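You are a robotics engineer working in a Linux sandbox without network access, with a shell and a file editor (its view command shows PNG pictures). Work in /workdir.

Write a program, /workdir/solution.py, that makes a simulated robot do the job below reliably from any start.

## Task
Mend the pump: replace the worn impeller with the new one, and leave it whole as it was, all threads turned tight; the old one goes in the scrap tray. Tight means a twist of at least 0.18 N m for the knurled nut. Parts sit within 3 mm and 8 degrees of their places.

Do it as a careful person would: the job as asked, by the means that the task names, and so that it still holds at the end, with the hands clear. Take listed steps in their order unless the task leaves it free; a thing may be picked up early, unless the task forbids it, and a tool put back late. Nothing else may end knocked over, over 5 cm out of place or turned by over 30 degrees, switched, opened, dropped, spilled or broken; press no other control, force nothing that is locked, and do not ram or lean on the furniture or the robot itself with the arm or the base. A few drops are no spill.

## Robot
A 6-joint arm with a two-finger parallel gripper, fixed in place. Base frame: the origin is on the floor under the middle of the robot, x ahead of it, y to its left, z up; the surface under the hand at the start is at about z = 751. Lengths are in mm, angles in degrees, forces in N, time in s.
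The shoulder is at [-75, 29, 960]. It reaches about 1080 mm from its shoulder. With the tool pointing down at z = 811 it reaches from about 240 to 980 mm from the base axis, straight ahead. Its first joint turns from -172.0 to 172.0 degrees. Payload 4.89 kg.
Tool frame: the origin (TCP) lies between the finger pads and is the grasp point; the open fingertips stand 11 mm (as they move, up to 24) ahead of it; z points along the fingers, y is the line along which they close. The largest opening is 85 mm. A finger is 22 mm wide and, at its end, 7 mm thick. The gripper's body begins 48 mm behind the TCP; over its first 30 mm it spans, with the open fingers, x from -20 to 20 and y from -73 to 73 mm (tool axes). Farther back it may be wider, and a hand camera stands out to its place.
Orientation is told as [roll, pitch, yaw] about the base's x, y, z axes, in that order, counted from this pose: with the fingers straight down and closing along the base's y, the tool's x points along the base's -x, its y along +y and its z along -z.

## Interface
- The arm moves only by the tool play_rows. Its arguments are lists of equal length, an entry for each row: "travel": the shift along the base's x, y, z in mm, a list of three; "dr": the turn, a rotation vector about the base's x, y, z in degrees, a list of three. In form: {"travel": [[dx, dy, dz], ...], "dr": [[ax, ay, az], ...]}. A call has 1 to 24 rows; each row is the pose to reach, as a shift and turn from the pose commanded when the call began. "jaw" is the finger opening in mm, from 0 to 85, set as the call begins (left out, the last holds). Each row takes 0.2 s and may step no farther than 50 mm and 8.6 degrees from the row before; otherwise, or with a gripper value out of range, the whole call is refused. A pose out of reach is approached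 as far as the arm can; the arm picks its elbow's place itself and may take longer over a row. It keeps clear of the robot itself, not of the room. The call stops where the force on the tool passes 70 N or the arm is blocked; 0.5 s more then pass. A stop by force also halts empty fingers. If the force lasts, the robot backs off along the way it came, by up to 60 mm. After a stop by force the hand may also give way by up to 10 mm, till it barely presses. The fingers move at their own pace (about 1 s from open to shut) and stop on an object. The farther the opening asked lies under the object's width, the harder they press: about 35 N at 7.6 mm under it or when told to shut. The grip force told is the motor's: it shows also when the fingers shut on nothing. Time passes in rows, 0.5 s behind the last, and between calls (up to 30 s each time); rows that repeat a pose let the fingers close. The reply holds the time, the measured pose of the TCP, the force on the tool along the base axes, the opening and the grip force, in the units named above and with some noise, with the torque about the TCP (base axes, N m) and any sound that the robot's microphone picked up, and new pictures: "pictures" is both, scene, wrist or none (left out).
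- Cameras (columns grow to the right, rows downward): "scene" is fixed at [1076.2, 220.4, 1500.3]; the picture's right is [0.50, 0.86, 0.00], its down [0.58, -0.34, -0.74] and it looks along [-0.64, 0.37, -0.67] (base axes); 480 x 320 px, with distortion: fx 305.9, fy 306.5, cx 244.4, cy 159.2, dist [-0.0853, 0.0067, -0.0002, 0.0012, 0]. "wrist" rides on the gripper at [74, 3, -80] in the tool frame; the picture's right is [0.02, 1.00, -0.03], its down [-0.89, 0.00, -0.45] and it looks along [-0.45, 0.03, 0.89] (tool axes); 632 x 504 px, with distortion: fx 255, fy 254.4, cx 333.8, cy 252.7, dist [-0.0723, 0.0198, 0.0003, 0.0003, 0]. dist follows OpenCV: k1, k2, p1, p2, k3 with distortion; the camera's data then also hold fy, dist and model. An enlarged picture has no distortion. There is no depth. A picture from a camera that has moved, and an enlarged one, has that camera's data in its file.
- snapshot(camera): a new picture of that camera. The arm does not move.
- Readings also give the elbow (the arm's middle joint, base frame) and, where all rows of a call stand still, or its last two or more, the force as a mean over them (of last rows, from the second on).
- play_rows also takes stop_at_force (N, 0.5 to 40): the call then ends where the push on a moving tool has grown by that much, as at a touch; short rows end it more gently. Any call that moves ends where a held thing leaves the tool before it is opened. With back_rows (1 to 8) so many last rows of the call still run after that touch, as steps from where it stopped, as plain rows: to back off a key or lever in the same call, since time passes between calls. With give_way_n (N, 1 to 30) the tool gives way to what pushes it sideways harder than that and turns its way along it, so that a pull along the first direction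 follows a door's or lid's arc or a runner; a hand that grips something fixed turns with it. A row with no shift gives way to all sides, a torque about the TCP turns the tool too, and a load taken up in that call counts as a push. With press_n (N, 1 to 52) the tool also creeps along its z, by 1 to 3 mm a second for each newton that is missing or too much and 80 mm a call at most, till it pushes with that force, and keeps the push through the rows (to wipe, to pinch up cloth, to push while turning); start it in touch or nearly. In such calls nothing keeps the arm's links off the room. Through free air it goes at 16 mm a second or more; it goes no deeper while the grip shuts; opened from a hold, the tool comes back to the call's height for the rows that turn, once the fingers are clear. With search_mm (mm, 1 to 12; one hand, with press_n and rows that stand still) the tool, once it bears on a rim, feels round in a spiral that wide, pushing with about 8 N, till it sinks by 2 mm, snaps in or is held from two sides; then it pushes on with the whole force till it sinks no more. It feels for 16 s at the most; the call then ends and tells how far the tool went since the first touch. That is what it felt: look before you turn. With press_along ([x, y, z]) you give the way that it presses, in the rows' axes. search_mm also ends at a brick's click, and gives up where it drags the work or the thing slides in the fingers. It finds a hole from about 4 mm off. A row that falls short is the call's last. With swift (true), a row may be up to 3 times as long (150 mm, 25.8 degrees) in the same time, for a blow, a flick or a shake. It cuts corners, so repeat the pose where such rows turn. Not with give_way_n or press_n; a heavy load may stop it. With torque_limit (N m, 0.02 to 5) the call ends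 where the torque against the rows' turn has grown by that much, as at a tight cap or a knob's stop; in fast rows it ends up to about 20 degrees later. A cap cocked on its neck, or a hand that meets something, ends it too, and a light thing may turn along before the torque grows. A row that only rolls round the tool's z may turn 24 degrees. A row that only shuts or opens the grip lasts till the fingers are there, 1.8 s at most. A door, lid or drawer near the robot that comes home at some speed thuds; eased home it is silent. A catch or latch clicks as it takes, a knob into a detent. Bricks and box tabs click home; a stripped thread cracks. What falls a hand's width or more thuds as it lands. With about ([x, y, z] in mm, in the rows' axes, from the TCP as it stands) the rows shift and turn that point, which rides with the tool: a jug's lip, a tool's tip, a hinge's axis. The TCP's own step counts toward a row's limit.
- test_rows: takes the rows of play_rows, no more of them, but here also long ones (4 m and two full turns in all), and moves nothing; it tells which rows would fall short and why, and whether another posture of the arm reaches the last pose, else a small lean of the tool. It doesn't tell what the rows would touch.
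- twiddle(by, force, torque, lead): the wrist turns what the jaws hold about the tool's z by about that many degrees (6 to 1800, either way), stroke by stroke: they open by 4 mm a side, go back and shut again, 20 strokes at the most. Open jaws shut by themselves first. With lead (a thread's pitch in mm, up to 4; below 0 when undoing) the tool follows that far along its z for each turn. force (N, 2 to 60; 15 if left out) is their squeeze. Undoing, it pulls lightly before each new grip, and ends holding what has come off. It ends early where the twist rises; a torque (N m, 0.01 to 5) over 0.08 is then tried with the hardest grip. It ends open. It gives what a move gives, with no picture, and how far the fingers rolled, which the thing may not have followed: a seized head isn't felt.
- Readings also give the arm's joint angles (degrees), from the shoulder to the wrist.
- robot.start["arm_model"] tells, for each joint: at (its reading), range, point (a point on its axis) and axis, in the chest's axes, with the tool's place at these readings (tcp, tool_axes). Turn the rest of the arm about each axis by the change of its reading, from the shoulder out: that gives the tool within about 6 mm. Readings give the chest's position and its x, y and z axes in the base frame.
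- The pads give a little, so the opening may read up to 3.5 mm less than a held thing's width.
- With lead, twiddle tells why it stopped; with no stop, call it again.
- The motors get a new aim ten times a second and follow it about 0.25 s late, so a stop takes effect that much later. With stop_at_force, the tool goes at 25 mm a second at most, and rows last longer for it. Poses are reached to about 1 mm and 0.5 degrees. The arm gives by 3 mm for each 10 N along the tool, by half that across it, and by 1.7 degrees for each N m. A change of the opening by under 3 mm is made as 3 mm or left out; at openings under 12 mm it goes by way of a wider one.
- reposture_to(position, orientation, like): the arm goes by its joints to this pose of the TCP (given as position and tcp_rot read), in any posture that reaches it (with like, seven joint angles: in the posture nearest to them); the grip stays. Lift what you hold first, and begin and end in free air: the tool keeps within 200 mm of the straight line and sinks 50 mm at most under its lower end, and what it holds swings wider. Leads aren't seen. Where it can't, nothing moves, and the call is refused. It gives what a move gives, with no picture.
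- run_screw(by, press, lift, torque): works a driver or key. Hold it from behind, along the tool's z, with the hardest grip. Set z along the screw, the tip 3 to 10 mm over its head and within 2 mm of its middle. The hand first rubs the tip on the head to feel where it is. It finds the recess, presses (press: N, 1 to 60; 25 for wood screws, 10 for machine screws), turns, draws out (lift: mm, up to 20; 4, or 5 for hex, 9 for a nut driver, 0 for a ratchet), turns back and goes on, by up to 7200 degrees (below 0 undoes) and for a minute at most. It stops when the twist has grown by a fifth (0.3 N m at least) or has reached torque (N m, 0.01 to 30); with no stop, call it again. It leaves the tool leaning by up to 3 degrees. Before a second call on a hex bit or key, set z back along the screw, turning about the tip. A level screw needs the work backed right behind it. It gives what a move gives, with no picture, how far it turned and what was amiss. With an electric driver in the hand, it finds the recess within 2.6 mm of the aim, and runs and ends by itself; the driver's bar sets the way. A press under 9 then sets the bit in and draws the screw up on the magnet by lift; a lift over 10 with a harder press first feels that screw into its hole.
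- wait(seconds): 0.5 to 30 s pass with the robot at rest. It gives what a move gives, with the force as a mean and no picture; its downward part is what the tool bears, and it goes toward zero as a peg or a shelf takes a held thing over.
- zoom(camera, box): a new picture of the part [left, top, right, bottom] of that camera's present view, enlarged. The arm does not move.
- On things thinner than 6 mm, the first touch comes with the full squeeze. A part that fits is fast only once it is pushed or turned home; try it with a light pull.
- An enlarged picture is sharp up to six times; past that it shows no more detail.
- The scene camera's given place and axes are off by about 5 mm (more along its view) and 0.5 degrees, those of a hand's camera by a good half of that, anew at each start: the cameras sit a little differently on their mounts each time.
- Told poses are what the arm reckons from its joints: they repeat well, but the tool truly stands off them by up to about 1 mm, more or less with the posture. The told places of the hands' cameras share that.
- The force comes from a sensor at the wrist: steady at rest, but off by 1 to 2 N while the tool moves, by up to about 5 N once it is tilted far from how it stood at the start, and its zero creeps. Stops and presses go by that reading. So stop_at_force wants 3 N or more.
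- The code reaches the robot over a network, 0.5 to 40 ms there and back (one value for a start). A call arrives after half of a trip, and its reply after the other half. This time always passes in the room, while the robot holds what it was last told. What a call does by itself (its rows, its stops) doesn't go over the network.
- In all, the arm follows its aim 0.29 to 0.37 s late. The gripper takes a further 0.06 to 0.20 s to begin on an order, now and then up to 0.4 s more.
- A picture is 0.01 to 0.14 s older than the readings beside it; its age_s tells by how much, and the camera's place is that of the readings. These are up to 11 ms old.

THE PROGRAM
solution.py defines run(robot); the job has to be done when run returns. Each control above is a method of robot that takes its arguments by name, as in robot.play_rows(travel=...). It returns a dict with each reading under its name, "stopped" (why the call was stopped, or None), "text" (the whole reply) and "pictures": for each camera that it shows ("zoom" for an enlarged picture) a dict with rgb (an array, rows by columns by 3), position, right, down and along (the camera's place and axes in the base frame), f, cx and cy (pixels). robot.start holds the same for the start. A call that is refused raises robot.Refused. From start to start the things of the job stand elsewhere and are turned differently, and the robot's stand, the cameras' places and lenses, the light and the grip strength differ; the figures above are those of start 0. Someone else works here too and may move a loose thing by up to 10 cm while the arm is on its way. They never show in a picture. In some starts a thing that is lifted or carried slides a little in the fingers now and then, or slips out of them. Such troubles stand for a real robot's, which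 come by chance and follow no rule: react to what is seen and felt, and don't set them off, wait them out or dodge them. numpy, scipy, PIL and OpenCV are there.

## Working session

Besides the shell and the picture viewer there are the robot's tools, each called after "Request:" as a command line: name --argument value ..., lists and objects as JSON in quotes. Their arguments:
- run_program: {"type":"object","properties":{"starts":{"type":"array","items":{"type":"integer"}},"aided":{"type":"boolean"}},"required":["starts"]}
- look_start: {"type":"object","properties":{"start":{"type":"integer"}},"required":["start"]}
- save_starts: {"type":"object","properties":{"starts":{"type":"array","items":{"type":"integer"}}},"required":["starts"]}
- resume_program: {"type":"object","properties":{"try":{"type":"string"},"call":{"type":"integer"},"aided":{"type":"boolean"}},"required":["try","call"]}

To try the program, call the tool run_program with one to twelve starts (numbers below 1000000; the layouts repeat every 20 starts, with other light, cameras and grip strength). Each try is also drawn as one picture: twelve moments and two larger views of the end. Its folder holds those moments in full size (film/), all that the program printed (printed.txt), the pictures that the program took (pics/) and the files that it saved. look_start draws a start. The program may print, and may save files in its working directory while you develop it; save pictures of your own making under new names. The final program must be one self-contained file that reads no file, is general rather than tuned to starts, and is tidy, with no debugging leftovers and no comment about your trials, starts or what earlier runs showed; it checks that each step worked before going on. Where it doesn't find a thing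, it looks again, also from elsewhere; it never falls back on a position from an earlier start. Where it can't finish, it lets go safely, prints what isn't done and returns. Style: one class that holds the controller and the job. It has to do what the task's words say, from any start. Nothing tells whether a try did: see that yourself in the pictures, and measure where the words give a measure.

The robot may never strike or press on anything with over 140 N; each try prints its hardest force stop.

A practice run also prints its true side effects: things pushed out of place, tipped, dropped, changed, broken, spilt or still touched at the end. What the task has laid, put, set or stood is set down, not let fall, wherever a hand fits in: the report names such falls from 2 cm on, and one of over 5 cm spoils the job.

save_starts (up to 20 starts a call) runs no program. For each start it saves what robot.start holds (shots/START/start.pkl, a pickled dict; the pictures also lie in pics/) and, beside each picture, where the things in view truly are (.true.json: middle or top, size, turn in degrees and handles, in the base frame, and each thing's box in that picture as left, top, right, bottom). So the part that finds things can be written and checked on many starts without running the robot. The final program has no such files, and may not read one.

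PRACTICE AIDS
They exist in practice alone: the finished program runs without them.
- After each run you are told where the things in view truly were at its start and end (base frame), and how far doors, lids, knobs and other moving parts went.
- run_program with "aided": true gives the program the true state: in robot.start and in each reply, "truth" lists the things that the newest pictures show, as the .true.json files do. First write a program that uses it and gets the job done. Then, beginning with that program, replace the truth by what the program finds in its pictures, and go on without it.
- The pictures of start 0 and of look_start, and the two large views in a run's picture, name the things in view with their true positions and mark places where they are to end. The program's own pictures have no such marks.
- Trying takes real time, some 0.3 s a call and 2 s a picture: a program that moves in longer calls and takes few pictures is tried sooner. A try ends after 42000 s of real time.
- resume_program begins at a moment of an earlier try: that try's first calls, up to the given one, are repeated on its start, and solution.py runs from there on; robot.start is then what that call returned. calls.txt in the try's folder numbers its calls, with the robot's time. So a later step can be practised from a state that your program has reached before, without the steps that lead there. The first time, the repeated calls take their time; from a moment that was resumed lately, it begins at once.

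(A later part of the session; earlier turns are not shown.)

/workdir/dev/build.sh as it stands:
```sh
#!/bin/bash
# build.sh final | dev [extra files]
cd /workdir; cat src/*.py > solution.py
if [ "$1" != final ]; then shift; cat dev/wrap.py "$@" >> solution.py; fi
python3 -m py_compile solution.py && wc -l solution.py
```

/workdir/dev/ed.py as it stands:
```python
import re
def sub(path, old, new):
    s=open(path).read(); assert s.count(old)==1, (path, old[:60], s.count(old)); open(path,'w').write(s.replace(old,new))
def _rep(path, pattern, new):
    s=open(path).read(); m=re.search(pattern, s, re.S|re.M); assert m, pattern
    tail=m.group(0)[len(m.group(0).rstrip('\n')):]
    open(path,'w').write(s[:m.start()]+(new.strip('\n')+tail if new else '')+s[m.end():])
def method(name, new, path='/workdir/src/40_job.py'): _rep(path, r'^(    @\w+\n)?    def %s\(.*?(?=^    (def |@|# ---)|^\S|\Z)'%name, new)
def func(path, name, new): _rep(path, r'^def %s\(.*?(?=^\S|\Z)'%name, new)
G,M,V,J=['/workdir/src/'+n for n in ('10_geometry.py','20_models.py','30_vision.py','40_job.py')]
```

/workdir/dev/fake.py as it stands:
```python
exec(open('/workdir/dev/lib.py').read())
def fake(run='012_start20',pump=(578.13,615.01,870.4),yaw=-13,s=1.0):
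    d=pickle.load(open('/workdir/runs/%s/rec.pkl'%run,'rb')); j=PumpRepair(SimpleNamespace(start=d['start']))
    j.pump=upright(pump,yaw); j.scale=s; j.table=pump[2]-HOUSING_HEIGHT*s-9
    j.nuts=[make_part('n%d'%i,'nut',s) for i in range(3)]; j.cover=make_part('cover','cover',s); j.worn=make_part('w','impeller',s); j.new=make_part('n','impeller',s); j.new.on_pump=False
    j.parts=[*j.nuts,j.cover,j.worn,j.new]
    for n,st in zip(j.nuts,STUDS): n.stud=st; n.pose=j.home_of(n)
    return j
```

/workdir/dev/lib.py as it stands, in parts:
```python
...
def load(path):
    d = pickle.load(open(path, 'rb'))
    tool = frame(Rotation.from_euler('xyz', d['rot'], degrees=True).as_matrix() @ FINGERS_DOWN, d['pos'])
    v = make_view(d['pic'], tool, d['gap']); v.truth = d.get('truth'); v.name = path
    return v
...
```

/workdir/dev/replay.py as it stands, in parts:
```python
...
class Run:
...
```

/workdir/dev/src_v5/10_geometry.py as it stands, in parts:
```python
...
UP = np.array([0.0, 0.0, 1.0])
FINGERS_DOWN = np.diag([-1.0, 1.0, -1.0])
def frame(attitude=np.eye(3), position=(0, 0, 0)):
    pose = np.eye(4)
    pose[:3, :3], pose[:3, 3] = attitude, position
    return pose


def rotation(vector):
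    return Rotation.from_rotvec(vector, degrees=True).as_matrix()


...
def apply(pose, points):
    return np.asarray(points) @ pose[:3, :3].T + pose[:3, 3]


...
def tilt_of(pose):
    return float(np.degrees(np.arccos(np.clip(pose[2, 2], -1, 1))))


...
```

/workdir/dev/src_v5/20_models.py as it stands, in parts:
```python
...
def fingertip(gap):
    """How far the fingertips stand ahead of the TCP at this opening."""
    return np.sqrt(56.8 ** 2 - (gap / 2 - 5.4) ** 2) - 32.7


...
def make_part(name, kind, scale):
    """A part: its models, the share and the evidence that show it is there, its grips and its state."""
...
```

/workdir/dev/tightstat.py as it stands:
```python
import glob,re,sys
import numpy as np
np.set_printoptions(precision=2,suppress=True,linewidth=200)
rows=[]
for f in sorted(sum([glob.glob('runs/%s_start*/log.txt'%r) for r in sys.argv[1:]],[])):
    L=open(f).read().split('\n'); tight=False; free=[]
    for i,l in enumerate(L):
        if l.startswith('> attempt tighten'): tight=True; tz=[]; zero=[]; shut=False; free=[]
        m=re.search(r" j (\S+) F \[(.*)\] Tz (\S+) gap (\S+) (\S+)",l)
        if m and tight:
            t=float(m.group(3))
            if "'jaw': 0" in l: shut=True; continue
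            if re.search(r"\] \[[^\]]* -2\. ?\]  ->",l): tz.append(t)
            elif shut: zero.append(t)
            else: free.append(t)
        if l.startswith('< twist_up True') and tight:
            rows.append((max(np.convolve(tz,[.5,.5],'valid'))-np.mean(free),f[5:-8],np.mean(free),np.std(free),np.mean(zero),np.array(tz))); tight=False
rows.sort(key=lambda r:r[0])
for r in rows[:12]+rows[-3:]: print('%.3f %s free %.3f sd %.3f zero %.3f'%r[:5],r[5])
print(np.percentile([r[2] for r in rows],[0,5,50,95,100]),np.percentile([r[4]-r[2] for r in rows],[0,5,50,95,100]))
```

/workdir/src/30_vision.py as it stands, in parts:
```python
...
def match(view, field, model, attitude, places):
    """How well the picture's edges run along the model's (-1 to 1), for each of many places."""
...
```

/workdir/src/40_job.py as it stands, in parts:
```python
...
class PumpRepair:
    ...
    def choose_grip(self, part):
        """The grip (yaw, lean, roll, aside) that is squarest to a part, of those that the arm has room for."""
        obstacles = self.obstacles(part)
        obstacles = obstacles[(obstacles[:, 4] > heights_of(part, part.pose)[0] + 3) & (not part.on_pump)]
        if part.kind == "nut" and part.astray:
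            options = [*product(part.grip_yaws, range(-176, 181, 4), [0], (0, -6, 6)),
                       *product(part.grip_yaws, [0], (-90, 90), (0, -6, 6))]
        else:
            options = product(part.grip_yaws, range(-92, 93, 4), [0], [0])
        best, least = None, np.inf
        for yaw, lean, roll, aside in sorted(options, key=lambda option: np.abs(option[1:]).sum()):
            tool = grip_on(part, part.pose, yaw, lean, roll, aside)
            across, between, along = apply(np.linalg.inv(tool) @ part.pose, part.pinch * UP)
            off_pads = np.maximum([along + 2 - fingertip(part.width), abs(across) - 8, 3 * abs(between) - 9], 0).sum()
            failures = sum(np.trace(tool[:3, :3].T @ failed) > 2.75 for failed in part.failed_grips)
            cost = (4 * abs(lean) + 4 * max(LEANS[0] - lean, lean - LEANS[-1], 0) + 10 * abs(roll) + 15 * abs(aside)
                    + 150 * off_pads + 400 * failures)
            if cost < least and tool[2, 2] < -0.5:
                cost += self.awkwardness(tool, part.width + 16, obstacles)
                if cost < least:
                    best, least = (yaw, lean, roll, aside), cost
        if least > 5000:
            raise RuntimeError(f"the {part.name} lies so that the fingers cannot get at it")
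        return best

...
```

```bash
cd /workdir && n=$(grep -n "INJECT third" runs/029_start186/log.txt | cut -d: -f1); tail -n +$n runs/029_start186/log.txt | grep -E "^(< identify third nut \[|< choose_grip|< sight third|! (pick|set_down|free|grasp))|'jaw': 0|left the tool|stop_at_force': 12" | sed -E 's/ +/ /g' | cut -c1-260 | head -42
```

```text
< identify third nut [582.34 97.17 765.61] yaw 179.0 tilt 0.3 ERR [ 0.38 -0.82 0.48] yaw 0.0 tilt 0
< choose_grip (150, 0, 0, 0)
< sight third nut [582.06 97.86 766.57] yaw 179.0 tilt 0.2 ERR [ 0.06 -0.17 1.44] yaw 0.0 tilt 0
 c314 t 535.8 1 [0. 0. 0.] [0. 0. 0.] {'jaw': 0} -> [582.3, 97.8, 793.6] [-0.1, -0.2, -31.3] j 27.4 F [-0.2, -0.6, 0.3] Tz -0.02 gap 28.5 40.5 
 c315 t 537.9 7 [-0.1 0.1 30. ] [0. 0. 0.] {'stop_at_force': 12} -> [582.3, 97.7, 823.6] [-0.1, -0.2, -31.3] j 27.4 F [-0.1, -0.6, -1.3] Tz -0.04 gap 28.5 41.0 
 c316 t 539.2 12 [ -86. -144.5 243.2] [0.2 0.1 7.4] -> [581.8, 97.7, 966.0] [0.0, -0.3, -31.3] j 27.4 F [0.1, -0.2, -0.8] Tz -0.04 gap 0.0 22.4 heard: thud | stopped in row 5: the held thing left the tool; the commanded pose is now the measured one
! free_spot the third nut slipped out of the fingers
< identify third nut [581.57 86.83 778.24] yaw -55.9 tilt 89.3 ERR [-0.29 -0.99 0.36] yaw 0.0 tilt 90
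< choose_grip (195, 100, 0, 0)
< sight third nut [581.36 87.52 778.45] yaw -1.5 tilt 90.2 ERR [-0.44 -0.31 0.42] yaw -0.0 tilt 90
 c344 t 587.3 1 [0. 0. 0.] [0. 0. 0.] {'jaw': 0} -> [575.8, 79.8, 799.8] [-18.5, 9.1, 82.0] j -86.2 F [0.5, 0.1, 2.3] Tz 0.03 gap 27.7 40.9 
 c345 t 589.6 7 [-8.8 5.8 28.1] [0. 0. 0.] {'stop_at_force': 12} -> [567.1, 84.6, 827.7] [-18.6, 9.2, 82.0] j -85.5 F [1.2, -0.4, 0.4] Tz 0.0 gap 0.0 13.1 stopped in row 7: the held thing left the tool; the commanded pose is now the measured one
! pick_up the third nut slipped out of the fingers
< identify third nut [636.05 81.99 779.07] yaw 5.8 tilt 91.1 ERR [ 0.52 -0.74 0.9 ] yaw 0.0 tilt 90
< choose_grip (15, -96, 0, 0)
< sight third nut [635.51 82.32 778.72] yaw -9.2 tilt 90.0 ERR [ 0.01 -0.42 0.72] yaw -0.0 tilt 90
 c373 t 642.7 1 [0. 0. 0.] [0. 0. 0.] {'jaw': 0} -> [628.1, 73.0, 802.8] [19.2, -5.5, -101.8] j 96.8 F [-2.3, -0.9, 7.7] Tz 0.04 gap 25.4 41.1 
 c374 t 643.9 7 [-9.1 4.7 28.2] [0. 0. 0.] {'stop_at_force': 12} -> [624.0, 76.3, 814.9] [19.1, -5.5, -101.8] j 97.2 F [0.7, -0.3, 0.5] Tz 0.0 gap 0.0 33.8 stopped in row 5: the held thing left the tool; the commanded pose is now the measured one
! pick_up the third nut slipped out of the fingers
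< identify third nut [645.67 78.59 778.5 ] yaw 136.0 tilt 91.4 ERR [-0.2 -0.08 0.28] yaw 0.0 tilt 90
< choose_grip (30, -100, 0, -6)
< sight third nut [645.44 78.53 778.46] yaw 167.9 tilt 90.0 ERR [-0.31 -0.16 0.45] yaw -0.0 tilt 90
 c401 t 697.4 1 [0. 0. 0.] [0. 0. 0.] {'jaw': 0} -> [634.9, 65.7, 805.7] [27.8, -8.8, -106.2] j 100.0 F [-1.5, 0.3, 7.5] Tz -0.01 gap 21.4 40.6 
 c402 t 699.2 6 [-12.3 7.8 26.2] [0. 0. 0.] {'stop_at_force': 12} -> [623.5, 73.4, 828.7] [27.7, -8.9, -106.2] j 100.9 F [0.8, -0.8, 0.0] Tz 0.04 gap 20.3 41.2 
 c403 t 701.4 17 [-127.2 -120.2 238.1] [-4.1 31.2 78.3] -> [604.3, 55.1, 990.0] [23.4, -10.3, -93.5] j 85.2 F [1.0, -0.8, 1.3] Tz 0.04 gap 0.0 33.3 heard: thud | stopped in row 8: the held thing left the tool; the commanded pose is now the measured one
! free_spot the third nut slipped out of the fingers
< identify third nut [675.19 251.74 752.42] yaw 48.3 tilt 0.1 ERR [ 0.19 -0.25 0.29] yaw -0.0 tilt 0
< choose_grip (90, 0, 0, 0)
 c586 t 961.0 1 [0. 0. 0.] [0. 0. 0.] {'jaw': 0} -> [610.9, -58.8, 916.5] [-0.3, 0.0, -4.8] j -15.2 F [0.3, -0.2, 2.9] Tz -0.04 gap 46.0 39.7 
 c587 t 964.0 12 [ 0. 0. 28.] [0. 0. 0.] {'stop_at_force': 12} -> [611.1, -58.3, 944.1] [-0.2, 0.0, -4.8] j -15.1 F [0.1, -1.1, -1.3] Tz -0.02 gap 46.0 39.6 
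< choose_grip (90, 0, 0, 0)
 c609 t 989.8 1 [0. 0. 0.] [0. 0. 0.] {'jaw': 0} -> [610.6, -59.0, 899.8] [0.3, -0.1, -4.7] j -15.6 F [-2.1, 1.6, 1.5] Tz -0.01 gap 22.2 41.3 
< choose_grip (270, 0, 0, 0)
 c637 t 1026.7 1 [0. 0. 0.] [0. 0. 0.] {'jaw': 0} -> [657.1, -292.1, 798.1] [0.1, -0.2, -39.6] j 1.9 F [0.2, -0.5, 0.4] Tz 0.0 gap 22.2 40.8 
 c638 t 1028.7 7 [-0.1 0. 30. ] [0. 0. 0.] {'stop_at_force': 12} -> [656.4, -292.5, 828.8] [0.0, -0.2, -39.6] j 1.8 F [-0.2, -0.7, -0.8] Tz -0.02 gap 22.2 40.9 
< choose_grip (90, 0, 0, 0)
 c670 t 1068.2 1 [0. 0. 0.] [0. 0. 0.] {'jaw': 0} -> [437.7, -243.5, 786.5] [0.3, 0.0, -45.0] j -5.4 F [0.0, -1.0, 0.5] Tz -0.02 gap 46.0 40.0 
 c671 t 1070.0 6 [-0.1 -0.1 30. ] [0. 0. 0.] {'stop_at_force': 12} -> [438.1, -243.9, 816.7] [0.3, 0.0, -45.0] j -5.4 F [0.2, -0.6, -1.4] Tz -0.04 gap 46.0 40.1 
< choose_grip (315, 0, 0, 0)
 c698 t 1100.3 1 [0. 0. 0.] [0. 0. 0.] {'jaw': 0} -> [443.3, -102.9, 778.9] [0.1, -0.2, -30.0] j -4.8 F [-0.2, -1.3, -0.1] Tz -0.02 gap 27.3 40.5 
 c699 t 1102.3 7 [-0.1 0. 30. ] [0. 0. 0.] {'stop_at_force': 12} -> [442.8, -102.6, 809.1] [0.1, -0.2, -30.0] j -4.8 F [0.3, -0.9, -1.0] Tz -0.05 gap 27.3 40.7 
 c714 t 1119.5 1 [0. 0. 0.] [0. 0. 0.] {'jaw': 0} -> [677.0, -64.5, 917.8] [-0.4, 0.1, 141.2] j -159.7 F [-0.3, -1.5, 0.4] Tz -0.02 gap 28.1 40.3 
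```

```bash
cd /workdir && cat > dev/gripstat.py <<'E'
exec(open('/workdir/dev/replay.py').read())
rows=[]
for d in sorted(glob.glob('runs/0*_start*')):
    if int(d[5:8])<17 or not os.path.exists(d+'/log.txt'): continue
    try: R=Run(d)
    except StopIteration: continue
    fits=pickle.load(open(d+'/rec.pkl','rb'))['fits']; part=make_part('n','nut',R.scale); n=0; pose=None; cur=None
    for l in R.L:
        m=re.match(r'  c\d+ \w+ pic (\d+)',l)
        if m: n=int(m[1])
        m=re.match(r'< sight (\w+ nut) \[(.*?)\] yaw (\S+) tilt (\S+)',l)
        if l.startswith('< sight'): pose=[f for f in fits if f['pic']==n][-1]['pose'].copy() if m and float(m[4])>30 else None
        if m and pose is not None: pose[:3,3]=np.array(m[2].split(),float)
        m=re.match(r"  c(\d+) .*'jaw': 0}",l)
        if m and pose is not None:
            r=R.calls[int(m[1])-1][2]; tool=frame(Rotation.from_euler('xyz',r['tcp_rot'],degrees=True).as_matrix()@FINGERS_DOWN,r['position'])
            a,b,c=apply(np.linalg.inv(tool)@pose,part.pinch*UP)
            cur=[d[5:],int(m[1]),round(tilt_of(pose)),round(fingertip(part.width)-c,1),round(a,1),round(b,1),round(r['finger_gap']-part.width,1),'ok']; rows.append(cur); pose=None
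        elif cur and "'jaw'" in l: cur=None
        if cur and ('slipped' in l or 'not between' in l): cur[-1]='SLIP'; cur=None
for r in sorted(rows,key=lambda r:r[3]):
    if r[3]<5 or r[-1]!='ok': print(*r)
for lo,hi in ((-9,2),(2,3),(3,4),(4,5),(5,6),(6,20)): print(lo,hi,sum(lo<=r[3]<hi for r in rows),sum(lo<=r[3]<hi and r[-1]!='ok' for r in rows))
E
python3 dev/gripstat.py
```

```text
017_start41 207 90 -5.9 0.5 -6.8 -12.1 SLIP
017_start43 171 89 -4.4 -1.1 4.1 -7.3 ok
018_start43 663 90 -3.9 -0.8 -5.3 -7.3 SLIP
029_start186 401 90 -3.4 8.0 -5.7 -6.7 SLIP
018_start56 281 90 -2.9 -8.6 12.7 -27.1 ok
018_start41 180 179 -1.7 2.4 0.2 0.3 ok
018_start43 635 90 -1.4 7.8 -12.4 -28.9 ok
029_start186 373 90 -1.2 1.5 -2.5 -2.7 SLIP
018_start41 612 90 -0.9 1.1 15.8 -27.0 ok
017_start52 227 179 0.1 6.5 0.0 -26.1 ok
017_start55 251 179 0.4 8.7 0.9 -28.3 ok
028_start151 387 180 0.4 -7.3 0.2 -1.9 ok
017_start52 277 179 0.6 -7.7 -0.5 -1.3 SLIP
018_start49 963 179 0.6 5.6 -0.2 -1.9 ok
017_start56 342 91 0.7 -9.6 4.1 -5.2 SLIP
018_start56 336 90 0.8 -3.9 -3.1 -0.3 SLIP
017_start57 199 179 0.9 5.2 -0.5 -1.6 ok
017_start56 306 179 1.1 7.2 -0.2 -0.4 ok
022_start72 137 180 1.1 -7.5 -0.7 -1.7 ok
018_start52 364 179 1.2 -7.5 -0.6 -0.2 ok
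029_start149 303 91 1.4 5.7 -3.0 0.3 ok
029_start186 344 90 1.4 -0.4 2.1 -0.4 SLIP
018_start52 399 90 1.5 -5.7 -1.9 -0.2 ok
018_start57 670 90 1.5 -5.9 2.0 -0.0 ok
022_start72 175 97 1.5 4.1 -1.4 -0.1 ok
024_start81 124 179 1.5 6.7 -0.3 0.2 ok
017_start43 511 90 1.6 -5.0 2.6 -28.9 ok
017_start52 312 93 1.6 -4.4 -1.5 -0.9 ok
017_start43 475 180 1.7 -6.9 0.3 -0.1 ok
018_start52 218 179 1.7 -7.3 -0.4 -0.5 ok
018_start43 317 89 1.8 5.0 -2.3 -0.1 ok
022_start116 603 179 1.8 -7.0 0.3 -0.4 ok
024_start79 125 178 1.8 6.4 -0.1 -0.3 ok
028_start156 487 179 1.8 -7.0 0.5 -0.1 ok
017_start43 364 90 1.9 4.9 2.7 0.3 ok
024_start79 759 91 1.9 4.8 -2.0 -0.0 SLIP
018_start43 806 91 2.0 5.4 -2.9 0.3 ok
024_start88 289 90 2.2 5.6 -2.5 0.1 ok
029_start151 370 90 2.2 -0.0 -2.2 -1.1 ok
029_start156 609 179 2.2 -7.1 -0.0 -0.5 ok
018_start56 367 90 2.3 -0.1 -0.1 -1.9 ok
017_start55 313 91 2.5 -6.4 -2.9 -0.9 ok
024_start83 782 89 2.5 6.5 -1.1 -1.3 ok
024_start90 275 90 2.5 5.0 -2.2 0.1 ok
024_start85 134 179 2.6 7.9 -0.1 -1.8 ok
017_start55 278 179 2.7 -8.3 -0.5 -1.3 ok
018_start55 260 91 2.8 -6.5 -1.4 -0.1 ok
024_start83 122 179 3.7 8.4 -0.2 -2.1 ok
017_start47 290 90 3.8 2.4 -0.1 -0.9 ok
024_start77 584 93 3.8 7.6 2.7 -0.1 SLIP
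017_start57 235 90 4.2 1.2 0.3 -1.6 ok
017_start47 253 177 4.5 7.5 -0.1 -1.4 ok
-9 2 36 9
2 3 11 0
3 4 3 1
4 5 2 0
5 6 5 0
6 20 10 0
```

```bash
cd /workdir && python3 - <<'E'
import sys; sys.path.insert(0,'/workdir/dev')
from ed import *
sub(J,"np.maximum([along + 2 - fingertip","np.maximum([along + 3 - fingertip")
E
cat > dev/t16.py <<'E'
exec(open('/workdir/dev/fake.py').read())
for s in (0.98,1.05,1.13):
    j=fake(s=s); n=j.nuts[0]; n.on_pump=False; n.astray=True
    for name,att,z in (('flipped',rotation((180,0,0)),n.top),('lying a',rotation((90,0,0)),n.radius),('lying b',rotation((0,90,0)),n.radius),('lying c',rotation((-90,0,0)),n.radius)):
        n.pose=frame(att,(500,420,j.table+z)); print(s,name,j.choose_grip(n))
E
python3 dev/t16.py; awk 'length>120' src/*.py; dev/build.sh dev
```

```text
0.98 flipped (150, 156, 0, -6)
0.98 lying a (90, 52, 0, 0)
0.98 lying b (0, -44, 0, 0)
0.98 lying c (270, 76, 0, 0)
1.05 flipped (165, -132, 0, 0)
1.05 lying a (90, 52, 0, 0)
1.05 lying b (0, -44, 0, 0)
1.05 lying c (270, 80, 0, 0)
1.13 flipped (165, -132, 0, 0)
1.13 lying a (90, 52, 0, 0)
1.13 lying b (15, -44, 0, 0)
1.13 lying c (255, 76, 0, 0)
1823 solution.py
```

```bash
cd /workdir && sed -i 's/np.maximum(\[along + 3 - fingertip/np.maximum([along + 2 - fingertip/' src/40_job.py && python3 dev/t16.py; awk 'length>120' src/*.py; dev/build.sh dev
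```

```text
0.98 flipped (165, -132, 0, 0)
0.98 lying a (90, 52, 0, 0)
0.98 lying b (0, -44, 0, 0)
0.98 lying c (270, 76, 0, 0)
1.05 flipped (165, -132, 0, 0)
1.05 lying a (90, 52, 0, 0)
1.05 lying b (15, -44, 0, 0)
1.05 lying c (255, 72, 0, 0)
1.13 flipped (165, -132, 0, 0)
1.13 lying a (105, 52, 0, 0)
1.13 lying b (165, 52, 0, 0)
1.13 lying c (255, 76, 0, 0)
1823 solution.py
```

Request:
run_program --starts '[147,148,150,155,158,161,162,163,165,176,206,171]'

```text
start 147: the program ran to its end; ended at 958 s after 617 calls; force stops 0; side effects: none; picture: runs/030_start147/film.png
truly, at the start (base frame, mm): new impeller middle [643.0, 658.0, 778.0], turned -105.0 degrees; intake cover middle [405.0, 660.0, 902.0], turned 10.0 degrees; knurled nut middle [395.0, 716.0, 902.0], turned 140.0 degrees; knurled nut middle [355.0, 605.0, 901.0], turned 10.0 degrees; knurled nut middle [471.0, 626.0, 901.0], turned -75.0 degrees; scrap top [229.0, 634.0, 766.0], turned 93.0 degrees; scrap tray middle [229.0, 634.0, 773.0], turned 93.0 degrees
truly, at the end (base frame, mm): intake cover middle [404.0, 659.0, 902.0], turned 9.0 degrees; knurled nut middle [395.0, 716.0, 901.0], turned 141.0 degrees; knurled nut middle [353.0, 606.0, 901.0], turned -47.0 degrees; knurled nut middle [470.0, 625.0, 901.0], turned -139.0 degrees; worn impeller middle [230.0, 636.0, 782.0], turned 16.0 degrees; scrap top [228.0, 635.0, 766.0], turned 93.0 degrees; spare sump pump middle [427.0, 661.0, 835.0], turned 9.0 degrees; scrap tray middle [228.0, 635.0, 773.0], turned 93.0 degrees; sump pump leaflet middle [397.0, 877.0, 886.0], turned 0.0 degrees; pump work board middle [411.0, 662.0, 757.0], turned 4.0 degrees
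The pump is mended.

start 148: the program ran to its end; ended at 950 s after 605 calls; force stops 0; side effects: none; picture: runs/030_start148/film.png
truly, at the start (base frame, mm): new impeller middle [798.0, 503.0, 776.0], turned 174.0 degrees; intake cover middle [584.0, 588.0, 895.0], turned -11.0 degrees; knurled nut middle [595.0, 642.0, 895.0], turned 124.0 degrees; knurled nut middle [520.0, 556.0, 896.0], turned 3.0 degrees; knurled nut middle [632.0, 535.0, 894.0], turned -11.0 degrees; scrap top [430.0, 575.0, 764.0], turned -94.0 degrees
truly, at the end (base frame, mm): intake cover middle [586.0, 588.0, 895.0], turned -11.0 degrees; knurled nut middle [596.0, 642.0, 894.0], turned -68.0 degrees; knurled nut middle [521.0, 556.0, 894.0], turned -160.0 degrees; knurled nut middle [632.0, 534.0, 894.0], turned 131.0 degrees; worn impeller middle [431.0, 576.0, 779.0], turned 0.0 degrees; scrap top [430.0, 575.0, 764.0], turned -95.0 degrees; spare sump pump middle [606.0, 581.0, 831.0], turned -11.0 degrees; scrap tray middle [430.0, 575.0, 770.0], turned -95.0 degrees; pump work board middle [588.0, 590.0, 755.0], turned -2.0 degrees; sump pump leaflet middle [632.0, 833.0, 883.0], turned -3.0 degrees
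The pump is mended.

start 150: the program ran to its end; ended at 1017 s after 618 calls; force stops 0; side effects: none; picture: runs/030_start150/film.png
truly, at the start (base frame, mm): new impeller middle [608.0, 580.0, 777.0], turned -80.0 degrees; intake cover middle [377.0, 647.0, 900.0], turned -2.0 degrees; knurled nut middle [379.0, 703.0, 898.0], turned -2.0 degrees; knurled nut middle [317.0, 605.0, 898.0], turned -2.0 degrees; knurled nut middle [433.0, 600.0, 899.0], turned 69.0 degrees; scrap top [221.0, 600.0, 765.0], turned -77.0 degrees
truly, at the end (base frame, mm): intake cover middle [376.0, 647.0, 900.0], turned -3.0 degrees; knurled nut middle [379.0, 703.0, 898.0], turned 33.0 degrees; knurled nut middle [316.0, 605.0, 898.0], turned 31.0 degrees; knurled nut middle [432.0, 599.0, 898.0], turned 156.0 degrees; worn impeller middle [219.0, 601.0, 781.0], turned 15.0 degrees; scrap top [220.0, 600.0, 765.0], turned -77.0 degrees; spare sump pump middle [398.0, 643.0, 834.0], turned -3.0 degrees; scrap tray middle [220.0, 600.0, 772.0], turned -77.0 degrees; pump work board middle [389.0, 620.0, 757.0], turned 1.0 degrees; sump pump leaflet middle [410.0, 849.0, 885.0], turned 2.0 degrees
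put the cover back: the cover is no longer where it was seen
The pump is mended.

start 155: the program ran to its end; ended at 1016 s after 617 calls; force stops 0; side effects: none; picture: runs/030_start155/film.png
truly, at the start (base frame, mm): new impeller middle [799.0, 457.0, 780.0], turned 82.0 degrees; intake cover middle [594.0, 505.0, 901.0], turned 6.0 degrees; knurled nut middle [588.0, 560.0, 901.0], turned -85.0 degrees; knurled nut middle [541.0, 456.0, 899.0], turned 6.0 degrees; knurled nut middle [655.0, 467.0, 899.0], turned 6.0 degrees; scrap top [441.0, 529.0, 769.0], turned -113.0 degrees; spare sump pump middle [616.0, 505.0, 836.0], turned 6.0 degrees
truly, at the end (base frame, mm): intake cover middle [594.0, 507.0, 901.0], turned 5.0 degrees; knurled nut middle [588.0, 562.0, 899.0], turned 40.0 degrees; knurled nut middle [540.0, 458.0, 899.0], turned 27.0 degrees; knurled nut middle [654.0, 468.0, 899.0], turned 10.0 degrees; worn impeller middle [442.0, 533.0, 784.0], turned -15.0 degrees; scrap top [441.0, 530.0, 769.0], turned -113.0 degrees; spare sump pump middle [615.0, 506.0, 836.0], turned 5.0 degrees; scrap tray middle [441.0, 530.0, 776.0], turned -113.0 degrees; pump work board middle [606.0, 520.0, 760.0], turned -6.0 degrees; sump pump leaflet middle [712.0, 741.0, 888.0], turned -14.0 degrees
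take off nut 1: the first nut slipped out of the fingers
The pump is mended.

start 158: the program ran to its end; ended at 1011 s after 653 calls; force stops 0; side effects: none; picture: runs/030_start158/film.png
truly, at the start (base frame, mm): new impeller middle [651.0, 634.0, 776.0], turned 33.0 degrees; intake cover middle [408.0, 648.0, 885.0], turned -8.0 degrees; knurled nut middle [415.0, 697.0, 883.0], turned -8.0 degrees; knurled nut middle [352.0, 616.0, 883.0], turned -8.0 degrees; knurled nut middle [454.0, 601.0, 884.0], turned -38.0 degrees; scrap top [260.0, 631.0, 766.0], turned -86.0 degrees; spare sump pump middle [427.0, 643.0, 826.0], turned -8.0 degrees; scrap tray middle [260.0, 631.0, 773.0], turned -86.0 degrees
truly, at the end (base frame, mm): intake cover middle [408.0, 647.0, 885.0], turned -8.0 degrees; knurled nut middle [415.0, 696.0, 883.0], turned 81.0 degrees; knurled nut middle [351.0, 616.0, 883.0], turned 81.0 degrees; knurled nut middle [453.0, 601.0, 883.0], turned 84.0 degrees; worn impeller middle [261.0, 633.0, 780.0], turned 4.0 degrees; scrap top [259.0, 631.0, 766.0], turned -86.0 degrees; spare sump pump middle [426.0, 642.0, 826.0], turned -9.0 degrees; scrap tray middle [259.0, 631.0, 773.0], turned -86.0 degrees; sump pump leaflet middle [389.0, 889.0, 886.0], turned 11.0 degrees; pump work board middle [417.0, 651.0, 758.0], turned 6.0 degrees
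take off nut 3: the third nut slipped out of the fingers
take off nut 3: the third nut sticks
The pump is mended.

start 161: the program ran to its end; ended at 955 s after 579 calls; force stops 0; side effects: none; picture: runs/030_start161/film.png
truly, at the start (base frame, mm): new impeller middle [744.0, 427.0, 777.0], turned -81.0 degrees; intake cover middle [532.0, 511.0, 893.0], turned -14.0 degrees; knurled nut middle [545.0, 563.0, 893.0], turned 119.0 degrees; knurled nut middle [469.0, 484.0, 893.0], turned -166.0 degrees; knurled nut middle [576.0, 457.0, 891.0], turned -14.0 degrees; scrap top [365.0, 520.0, 765.0], turned -27.0 degrees; spare sump pump middle [552.0, 504.0, 830.0], turned -14.0 degrees
truly, at the end (base frame, mm): intake cover middle [533.0, 512.0, 893.0], turned -15.0 degrees; knurled nut middle [547.0, 563.0, 891.0], turned 158.0 degrees; knurled nut middle [469.0, 486.0, 891.0], turned -125.0 degrees; knurled nut middle [575.0, 457.0, 891.0], turned 7.0 degrees; worn impeller middle [367.0, 521.0, 781.0], turned -15.0 degrees; scrap top [366.0, 520.0, 765.0], turned -27.0 degrees; spare sump pump middle [553.0, 504.0, 830.0], turned -15.0 degrees; sump pump leaflet middle [442.0, 746.0, 885.0], turned -4.0 degrees; scrap tray middle [366.0, 520.0, 772.0], turned -27.0 degrees; pump work board middle [531.0, 519.0, 757.0], turned -4.0 degrees
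The pump is mended.

start 162: the program ran to its end; ended at 1035 s after 653 calls; force stops 0; side effects: none; picture: runs/030_start162/film.png
truly, at the start (base frame, mm): new impeller middle [679.0, 607.0, 777.0], turned 13.0 degrees; intake cover middle [452.0, 597.0, 889.0], turned 18.0 degrees; knurled nut middle [436.0, 646.0, 888.0], turned 18.0 degrees; knurled nut middle [414.0, 542.0, 889.0], turned -69.0 degrees; knurled nut middle [515.0, 575.0, 888.0], turned 18.0 degrees; scrap top [291.0, 572.0, 767.0], turned 162.0 degrees; spare sump pump middle [471.0, 601.0, 829.0], turned 18.0 degrees
truly, at the end (base frame, mm): intake cover middle [451.0, 599.0, 889.0], turned 18.0 degrees; knurled nut middle [436.0, 648.0, 888.0], turned 69.0 degrees; knurled nut middle [413.0, 544.0, 888.0], turned 17.0 degrees; knurled nut middle [514.0, 576.0, 888.0], turned 58.0 degrees; worn impeller middle [291.0, 576.0, 781.0], turned 21.0 degrees; scrap top [291.0, 573.0, 767.0], turned 162.0 degrees; spare sump pump middle [471.0, 603.0, 829.0], turned 18.0 degrees; scrap tray middle [291.0, 573.0, 773.0], turned 162.0 degrees; sump pump leaflet middle [439.0, 803.0, 887.0], turned 4.0 degrees; pump work board middle [474.0, 585.0, 758.0], turned 4.0 degrees
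put the cover back: the cover slipped out of the fingers
The pump is mended.

start 163: the program ran to its end; ended at 1152 s after 706 calls; force stops 0; side effects: none; picture: runs/030_start163/film.png
truly, at the start (base frame, mm): new impeller middle [688.0, 646.0, 781.0], turned 90.0 degrees; intake cover middle [501.0, 636.0, 905.0], turned 16.0 degrees; knurled nut middle [485.0, 691.0, 905.0], turned 119.0 degrees; knurled nut middle [457.0, 576.0, 905.0], turned 127.0 degrees; knurled nut middle [570.0, 610.0, 905.0], turned 151.0 degrees; scrap top [346.0, 625.0, 769.0], turned 3.0 degrees; spare sump pump middle [523.0, 640.0, 838.0], turned 16.0 degrees; pump work board middle [521.0, 635.0, 761.0], turned 6.0 degrees; scrap tray middle [346.0, 625.0, 776.0], turned 3.0 degrees
truly, at the end (base frame, mm): intake cover middle [504.0, 638.0, 905.0], turned 16.0 degrees; knurled nut middle [488.0, 692.0, 904.0], turned 36.0 degrees; knurled nut middle [460.0, 578.0, 904.0], turned 78.0 degrees; knurled nut middle [573.0, 610.0, 904.0], turned 103.0 degrees; worn impeller middle [348.0, 626.0, 785.0], turned 15.0 degrees; scrap top [347.0, 626.0, 769.0], turned 3.0 degrees; spare sump pump middle [526.0, 641.0, 838.0], turned 16.0 degrees; scrap tray middle [347.0, 626.0, 776.0], turned 3.0 degrees; sump pump leaflet middle [487.0, 856.0, 889.0], turned 3.0 degrees; pump work board middle [523.0, 636.0, 761.0], turned 6.0 degrees
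take off nut 3: the third nut slipped out of the fingers
take off nut 3: the third nut slipped out of the fingers
The pump is mended.

start 165: the program ran to its end; ended at 977 s after 610 calls; force stops 0; side effects: none; picture: runs/030_start165/film.png
truly, at the start (base frame, mm): new impeller middle [703.0, 520.0, 769.0], turned -146.0 degrees; intake cover middle [456.0, 602.0, 885.0], turned -5.0 degrees; knurled nut middle [461.0, 655.0, 883.0], turned -5.0 degrees; knurled nut middle [398.0, 565.0, 884.0], turned -163.0 degrees; knurled nut middle [507.0, 555.0, 884.0], turned -50.0 degrees; scrap top [292.0, 586.0, 758.0], turned 171.0 degrees; spare sump pump middle [477.0, 598.0, 823.0], turned -5.0 degrees; scrap tray middle [292.0, 586.0, 765.0], turned 171.0 degrees
truly, at the end (base frame, mm): intake cover middle [459.0, 603.0, 885.0], turned -5.0 degrees; knurled nut middle [463.0, 655.0, 883.0], turned -152.0 degrees; knurled nut middle [401.0, 565.0, 883.0], turned 24.0 degrees; knurled nut middle [510.0, 556.0, 883.0], turned -164.0 degrees; worn impeller middle [295.0, 586.0, 773.0], turned -1.0 degrees; scrap top [293.0, 586.0, 758.0], turned 171.0 degrees; spare sump pump middle [479.0, 598.0, 823.0], turned -5.0 degrees; scrap tray middle [293.0, 586.0, 765.0], turned 171.0 degrees; pump work board middle [477.0, 586.0, 750.0], turned -3.0 degrees; sump pump leaflet middle [538.0, 834.0, 878.0], turned -7.0 degrees
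The pump is mended.

start 176: the program ran to its end; ended at 928 s after 605 calls; force stops 0; side effects: none; picture: runs/030_start176/film.png
truly, at the start (base frame, mm): new impeller middle [596.0, -397.0, 768.0], turned -92.0 degrees; intake cover middle [614.0, -160.0, 884.0], turned -77.0 degrees; knurled nut middle [666.0, -148.0, 883.0], turned -77.0 degrees; knurled nut middle [561.0, -115.0, 884.0], turned 30.0 degrees; knurled nut middle [586.0, -223.0, 883.0], turned 51.0 degrees; scrap top [604.0, -7.0, 757.0], turned -167.0 degrees; spare sump pump middle [617.0, -180.0, 822.0], turned -77.0 degrees; scrap tray middle [604.0, -7.0, 765.0], turned -167.0 degrees
truly, at the end (base frame, mm): intake cover middle [617.0, -159.0, 884.0], turned -78.0 degrees; knurled nut middle [668.0, -148.0, 883.0], turned -119.0 degrees; knurled nut middle [563.0, -114.0, 883.0], turned 41.0 degrees; knurled nut middle [586.0, -221.0, 883.0], turned 52.0 degrees; worn impeller middle [606.0, -6.0, 772.0], turned -60.0 degrees; scrap top [604.0, -6.0, 757.0], turned -167.0 degrees; spare sump pump middle [618.0, -180.0, 822.0], turned -78.0 degrees; scrap tray middle [604.0, -6.0, 765.0], turned -167.0 degrees; sump pump leaflet middle [866.0, -159.0, 876.0], turned -88.0 degrees; pump work board middle [632.0, -176.0, 748.0], turned -84.0 degrees
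The pump is mended.

start 206: the program ran to its end; ended at 1021 s after 637 calls; force stops 0; side effects: none; picture: runs/030_start206/film.png
truly, at the start (base frame, mm): new impeller middle [657.0, -292.0, 777.0], turned -40.0 degrees; intake cover middle [620.0, -60.0, 897.0], turned -94.0 degrees; knurled nut middle [676.0, -64.0, 896.0], turned -94.0 degrees; knurled nut middle [581.0, 0.0, 897.0], turned -97.0 degrees; knurled nut middle [572.0, -114.0, 896.0], turned -94.0 degrees; scrap top [588.0, 94.0, 765.0], turned -161.0 degrees; spare sump pump middle [616.0, -81.0, 832.0], turned -94.0 degrees; pump work board middle [616.0, -78.0, 756.0], turned -84.0 degrees; scrap tray middle [588.0, 94.0, 771.0], turned -161.0 degrees; sump pump leaflet middle [869.0, -121.0, 884.0], turned -83.0 degrees
truly, at the end (base frame, mm): intake cover middle [620.0, -61.0, 897.0], turned -95.0 degrees; knurled nut middle [675.0, -66.0, 896.0], turned 147.0 degrees; knurled nut middle [581.0, -1.0, 896.0], turned -153.0 degrees; knurled nut middle [571.0, -115.0, 896.0], turned 139.0 degrees; worn impeller middle [587.0, 93.0, 780.0], turned -90.0 degrees; scrap top [588.0, 94.0, 765.0], turned -161.0 degrees; spare sump pump middle [616.0, -83.0, 832.0], turned -95.0 degrees; scrap tray middle [588.0, 94.0, 771.0], turned -161.0 degrees; pump work board middle [615.0, -78.0, 756.0], turned -84.0 degrees; sump pump leaflet middle [869.0, -121.0, 884.0], turned -83.0 degrees
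screw on nut 3: the third nut is no longer where it was seen
The pump is mended.

start 171: the program ran to its end; ended at 1237 s after 763 calls; force stops 0; side effects: none; picture: runs/030_start171/film.png
truly, at the start (base frame, mm): new impeller middle [578.0, 620.0, 764.0], turned -1.0 degrees; intake cover middle [358.0, 594.0, 872.0], turned 25.0 degrees; knurled nut middle [337.0, 639.0, 872.0], turned -108.0 degrees; knurled nut middle [328.0, 537.0, 871.0], turned 25.0 degrees; knurled nut middle [421.0, 580.0, 871.0], turned 3.0 degrees; scrap top [208.0, 514.0, 754.0], turned -167.0 degrees; scrap tray middle [208.0, 514.0, 762.0], turned -167.0 degrees
truly, at the end (base frame, mm): intake cover middle [359.0, 594.0, 872.0], turned 24.0 degrees; knurled nut middle [337.0, 639.0, 871.0], turned 50.0 degrees; knurled nut middle [328.0, 537.0, 871.0], turned 78.0 degrees; knurled nut middle [421.0, 579.0, 871.0], turned 115.0 degrees; worn impeller middle [210.0, 516.0, 768.0], turned 15.0 degrees; scrap top [208.0, 514.0, 754.0], turned -167.0 degrees; spare sump pump middle [376.0, 600.0, 814.0], turned 25.0 degrees; scrap tray middle [208.0, 514.0, 762.0], turned -167.0 degrees; pump work board middle [376.0, 600.0, 745.0], turned 6.0 degrees; sump pump leaflet middle [276.0, 823.0, 874.0], turned 14.0 degrees
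screw on nut 1: the first nut slipped out of the fingers
The pump is mended.
```

```bash
cd /workdir; python3 dev/tightstat.py 030 | tail -14 | cut -c1-200; n=$(grep -n "sticks" runs/030_start158/log.txt | head -1 | cut -d: -f1); head -n $((n+90)) runs/030_start158/log.txt | tail -n 175 | grep -E "^(< identify third nut|< choose_grip|< sight third|< stands|< free|! (pick|set_down|free|grasp)|> unscrew|> attempt|< comes)|'jaw': 0|left the tool|stop_at_force': 12" | sed -E 's/ +/ /g' | cut -c1-250 | head -30
```

```text
0.280 030_start176 free 0.025 sd 0.007 zero nan [ 0.22  0.19  0.15  0.09  0.07  0.05  0.01 -0.08  0.07  0.25  0.28  0.29  0.32]
0.281 030_start148 free 0.024 sd 0.007 zero nan [-0.03 -0.12 -0.09  0.2   0.17  0.29  0.32]
0.281 030_start158 free 0.004 sd 0.007 zero nan [0.24 0.28 0.29]
0.283 030_start158 free 0.003 sd 0.004 zero nan [0.25 0.32]
0.285 030_start161 free -0.015 sd 0.010 zero nan [0.26 0.28]
0.290 030_start165 free 0.015 sd 0.007 zero nan [0.3  0.31]
0.290 030_start171 free -0.005 sd 0.007 zero nan [0.2  0.24 0.27 0.3 ]
0.291 030_start163 free 0.004 sd 0.009 zero nan [0.24 0.27 0.32]
0.294 030_start161 free -0.004 sd 0.011 zero nan [0.21 0.25 0.26 0.32]
0.295 030_start171 free -0.005 sd 0.007 zero nan [ 0.27  0.24  0.2   0.16  0.13  0.09  0.06  0.01 -0.02 -0.11 -0.04  0.15  0.3   0.28]
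0.326 030_start150 free 0.024 sd 0.014 zero nan [0.28 0.33 0.37]
0.328 030_start163 free -0.003 sd 0.009 zero nan [ 0.2   0.23  0.29  0.24  0.17  0.13  0.13  0.15  0.12  0.06  0.02 -0.02 -0.08 -0.1   0.13  0.31  0.34]
0.340 030_start147 free -0.020 sd 0.011 zero nan [ 0.26  0.26  0.25  0.2   0.18  0.14  0.11  0.05  0.04  0.   -0.07 -0.11  0.29  0.35]
[-0.02 -0.01  0.    0.03  0.03] [nan nan nan nan nan]
 c208 t 339.0 1 [0. 0. 0.] [0. 0. 0.] {'jaw': 0} -> [453.8, 601.7, 905.6] [0.2, -0.1, -113.7] j 159.8 F [-0.1, 0.3, 1.3] Tz 0.0 gap 23.7 35.6 
 c213 t 349.1 1 [0. 0. 0.] [0. 0. 0.] {'jaw': 0} -> [453.6, 601.4, 906.1] [0.1, 0.4, -113.9] j 160.0 F [0.8, -0.1, 0.6] Tz 0.02 gap 23.7 36.0 
 c218 t 359.3 1 [0. 0. 0.] [0. 0. 0.] {'jaw': 0} -> [453.8, 601.7, 907.3] [-0.2, -0.2, -114.0] j 160.1 F [0.0, 0.0, 0.5] Tz 0.02 gap 24.4 36.3 
 c223 t 369.4 1 [0. 0. 0.] [0. 0. 0.] {'jaw': 0} -> [453.7, 602.1, 907.9] [0.3, -0.4, -113.7] j 159.9 F [-0.6, 0.5, 0.8] Tz 0.02 gap 23.7 35.8 
 c228 t 379.6 1 [0. 0. 0.] [0. 0. 0.] {'jaw': 0} -> [453.6, 601.7, 908.9] [0.9, -0.2, -113.7] j 160.1 F [-0.4, 0.3, 0.5] Tz 0.0 gap 23.7 36.0 
< comes_free True
 c231 t 384.6 15 [ 165.3 -164. -83. ] [ -0.1 -0.1 -16.3] -> [474.1, 581.1, 949.7] [-1.0, -0.2, 44.4] j -0.4 F [-0.3, 0.4, 0.1] Tz 0.02 gap 0.0 28.8 stopped in row 4: the held thing left the tool; the commanded pose is now the measured one
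! set_down the third nut slipped out of the fingers
< identify third nut [453.89 601.75 880.68] yaw 150.2 tilt 0.1 
< stands_clear False
< choose_grip (210, 0, 0, 0)
< sight third nut [453.24 601.71 882.15] yaw 150.2 tilt 0.1 
 c257 t 426.1 1 [0. 0. 0.] [0. 0. 0.] {'jaw': 0} -> [453.0, 601.6, 908.6] [0.2, 0.1, 0.3] j 45.8 F [-0.1, 3.0, 0.8] Tz 0.02 gap 23.7 35.5 
 c258 t 427.5 7 [ 0. 0. 15.4] [0. 0. 0.] {'stop_at_force': 12} -> [453.0, 601.6, 908.7] [0.1, 0.1, 0.2] j 45.8 F [-1.2, -0.9, 0.8] Tz 0.01 gap 23.7 36.2 stopped in row 4: the force on the tool changed by as much as was asked; the commanded pose now l
! pick_up the third nut sticks
< free_spot [618.91 437.83 755.13]
> unscrew third nut
 c270 t 442.6 1 [0. 0. 0.] [0. 0. 0.] {'jaw': 0} -> [453.2, 601.6, 907.7] [-0.1, 0.1, 46.1] j 0.0 F [1.0, -0.5, 0.9] Tz 0.0 gap 23.7 35.6 
< comes_free True
< sight third nut [618.45 437.94 803.75] yaw -45.2 tilt 0.4 
< sight third nut [618.52 437.78 754.76] yaw -45.7 tilt 0.1 
> attempt take off the cover 
< free_spot [486.61 465.71 755.13]
< choose_grip (30, 0, 0, 0)
 c294 t 474.4 1 [0. 0. 0.] [0. 0. 0.] {'jaw': 0} -> [406.4, 638.1, 904.6] [0.2, 0.4, 22.5] j 28.2 F [-0.3, 0.7, 0.9] Tz 0.02 gap 40.8 35.3 
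 c295 t 477.2 11 [ 0. 0. 26.] [0. 0. 0.] {'stop_at_force': 12} -> [405.9, 637.4, 930.8] [0.2, 0.4, 22.5] j 28.2 F [-0.5, 0.3, -0.3] Tz 0.0 gap 40.8 34.9 
> attempt put the worn impeller in the tray 
numpy/_core/fromnumeric.py:3860: RuntimeWarning: Mean of empty slice.
  return _methods._mean(a, axis=axis, dtype=dtype,
numpy/_core/_methods.py:144: RuntimeWarning: invalid value encountered in scalar divide
  ret = ret.dtype.type(ret / rcount)
```

```bash
cd /workdir && grep -oh "heard: [a-z ,]*" runs/030_start*/log.txt runs/028_start*/log.txt | sort | uniq -c; python3 dev/tightstat.py 030 2>/dev/null | head -4 | cut -c1-160; rm -rf dev/src_v6; cp -r src dev/src_v6; dev/build.sh final; python3 dev/unused.py; awk 'length>120' solution.py; grep -n -i "truth\|open(\|pickle\|start [0-9]\|trial\|debug" solution.py; grep -n "print(" solution.py; tail -5 solution.py
```

```text
      4 heard: thud 
0.269 030_start155 free -0.009 sd 0.018 zero nan [0.28 0.24]
0.278 030_start155 free -0.003 sd 0.011 zero nan [0.24 0.31]
0.280 030_start176 free 0.025 sd 0.007 zero nan [ 0.22  0.19  0.15  0.09  0.07  0.05  0.01 -0.08  0.07  0.25  0.28  0.29  0.32]
0.281 030_start148 free 0.024 sd 0.007 zero nan [-0.03 -0.12 -0.09  0.2   0.17  0.29  0.32]
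1757 solution.py
unused def __init__
no doc __init__ 10
1727:                print(f"{words}: {trouble}")
1730:                print(f"{words}: {trouble}")
1743:            print(f"backing off: {trouble}")
1753:        print("Not done: " + "; ".join(words for words, _ in steps) if steps else "The pump is mended.")
        print("Not done: " + "; ".join(words for words, _ in steps) if steps else "The pump is mended.")


def run(robot):
    PumpRepair(robot).run()
```

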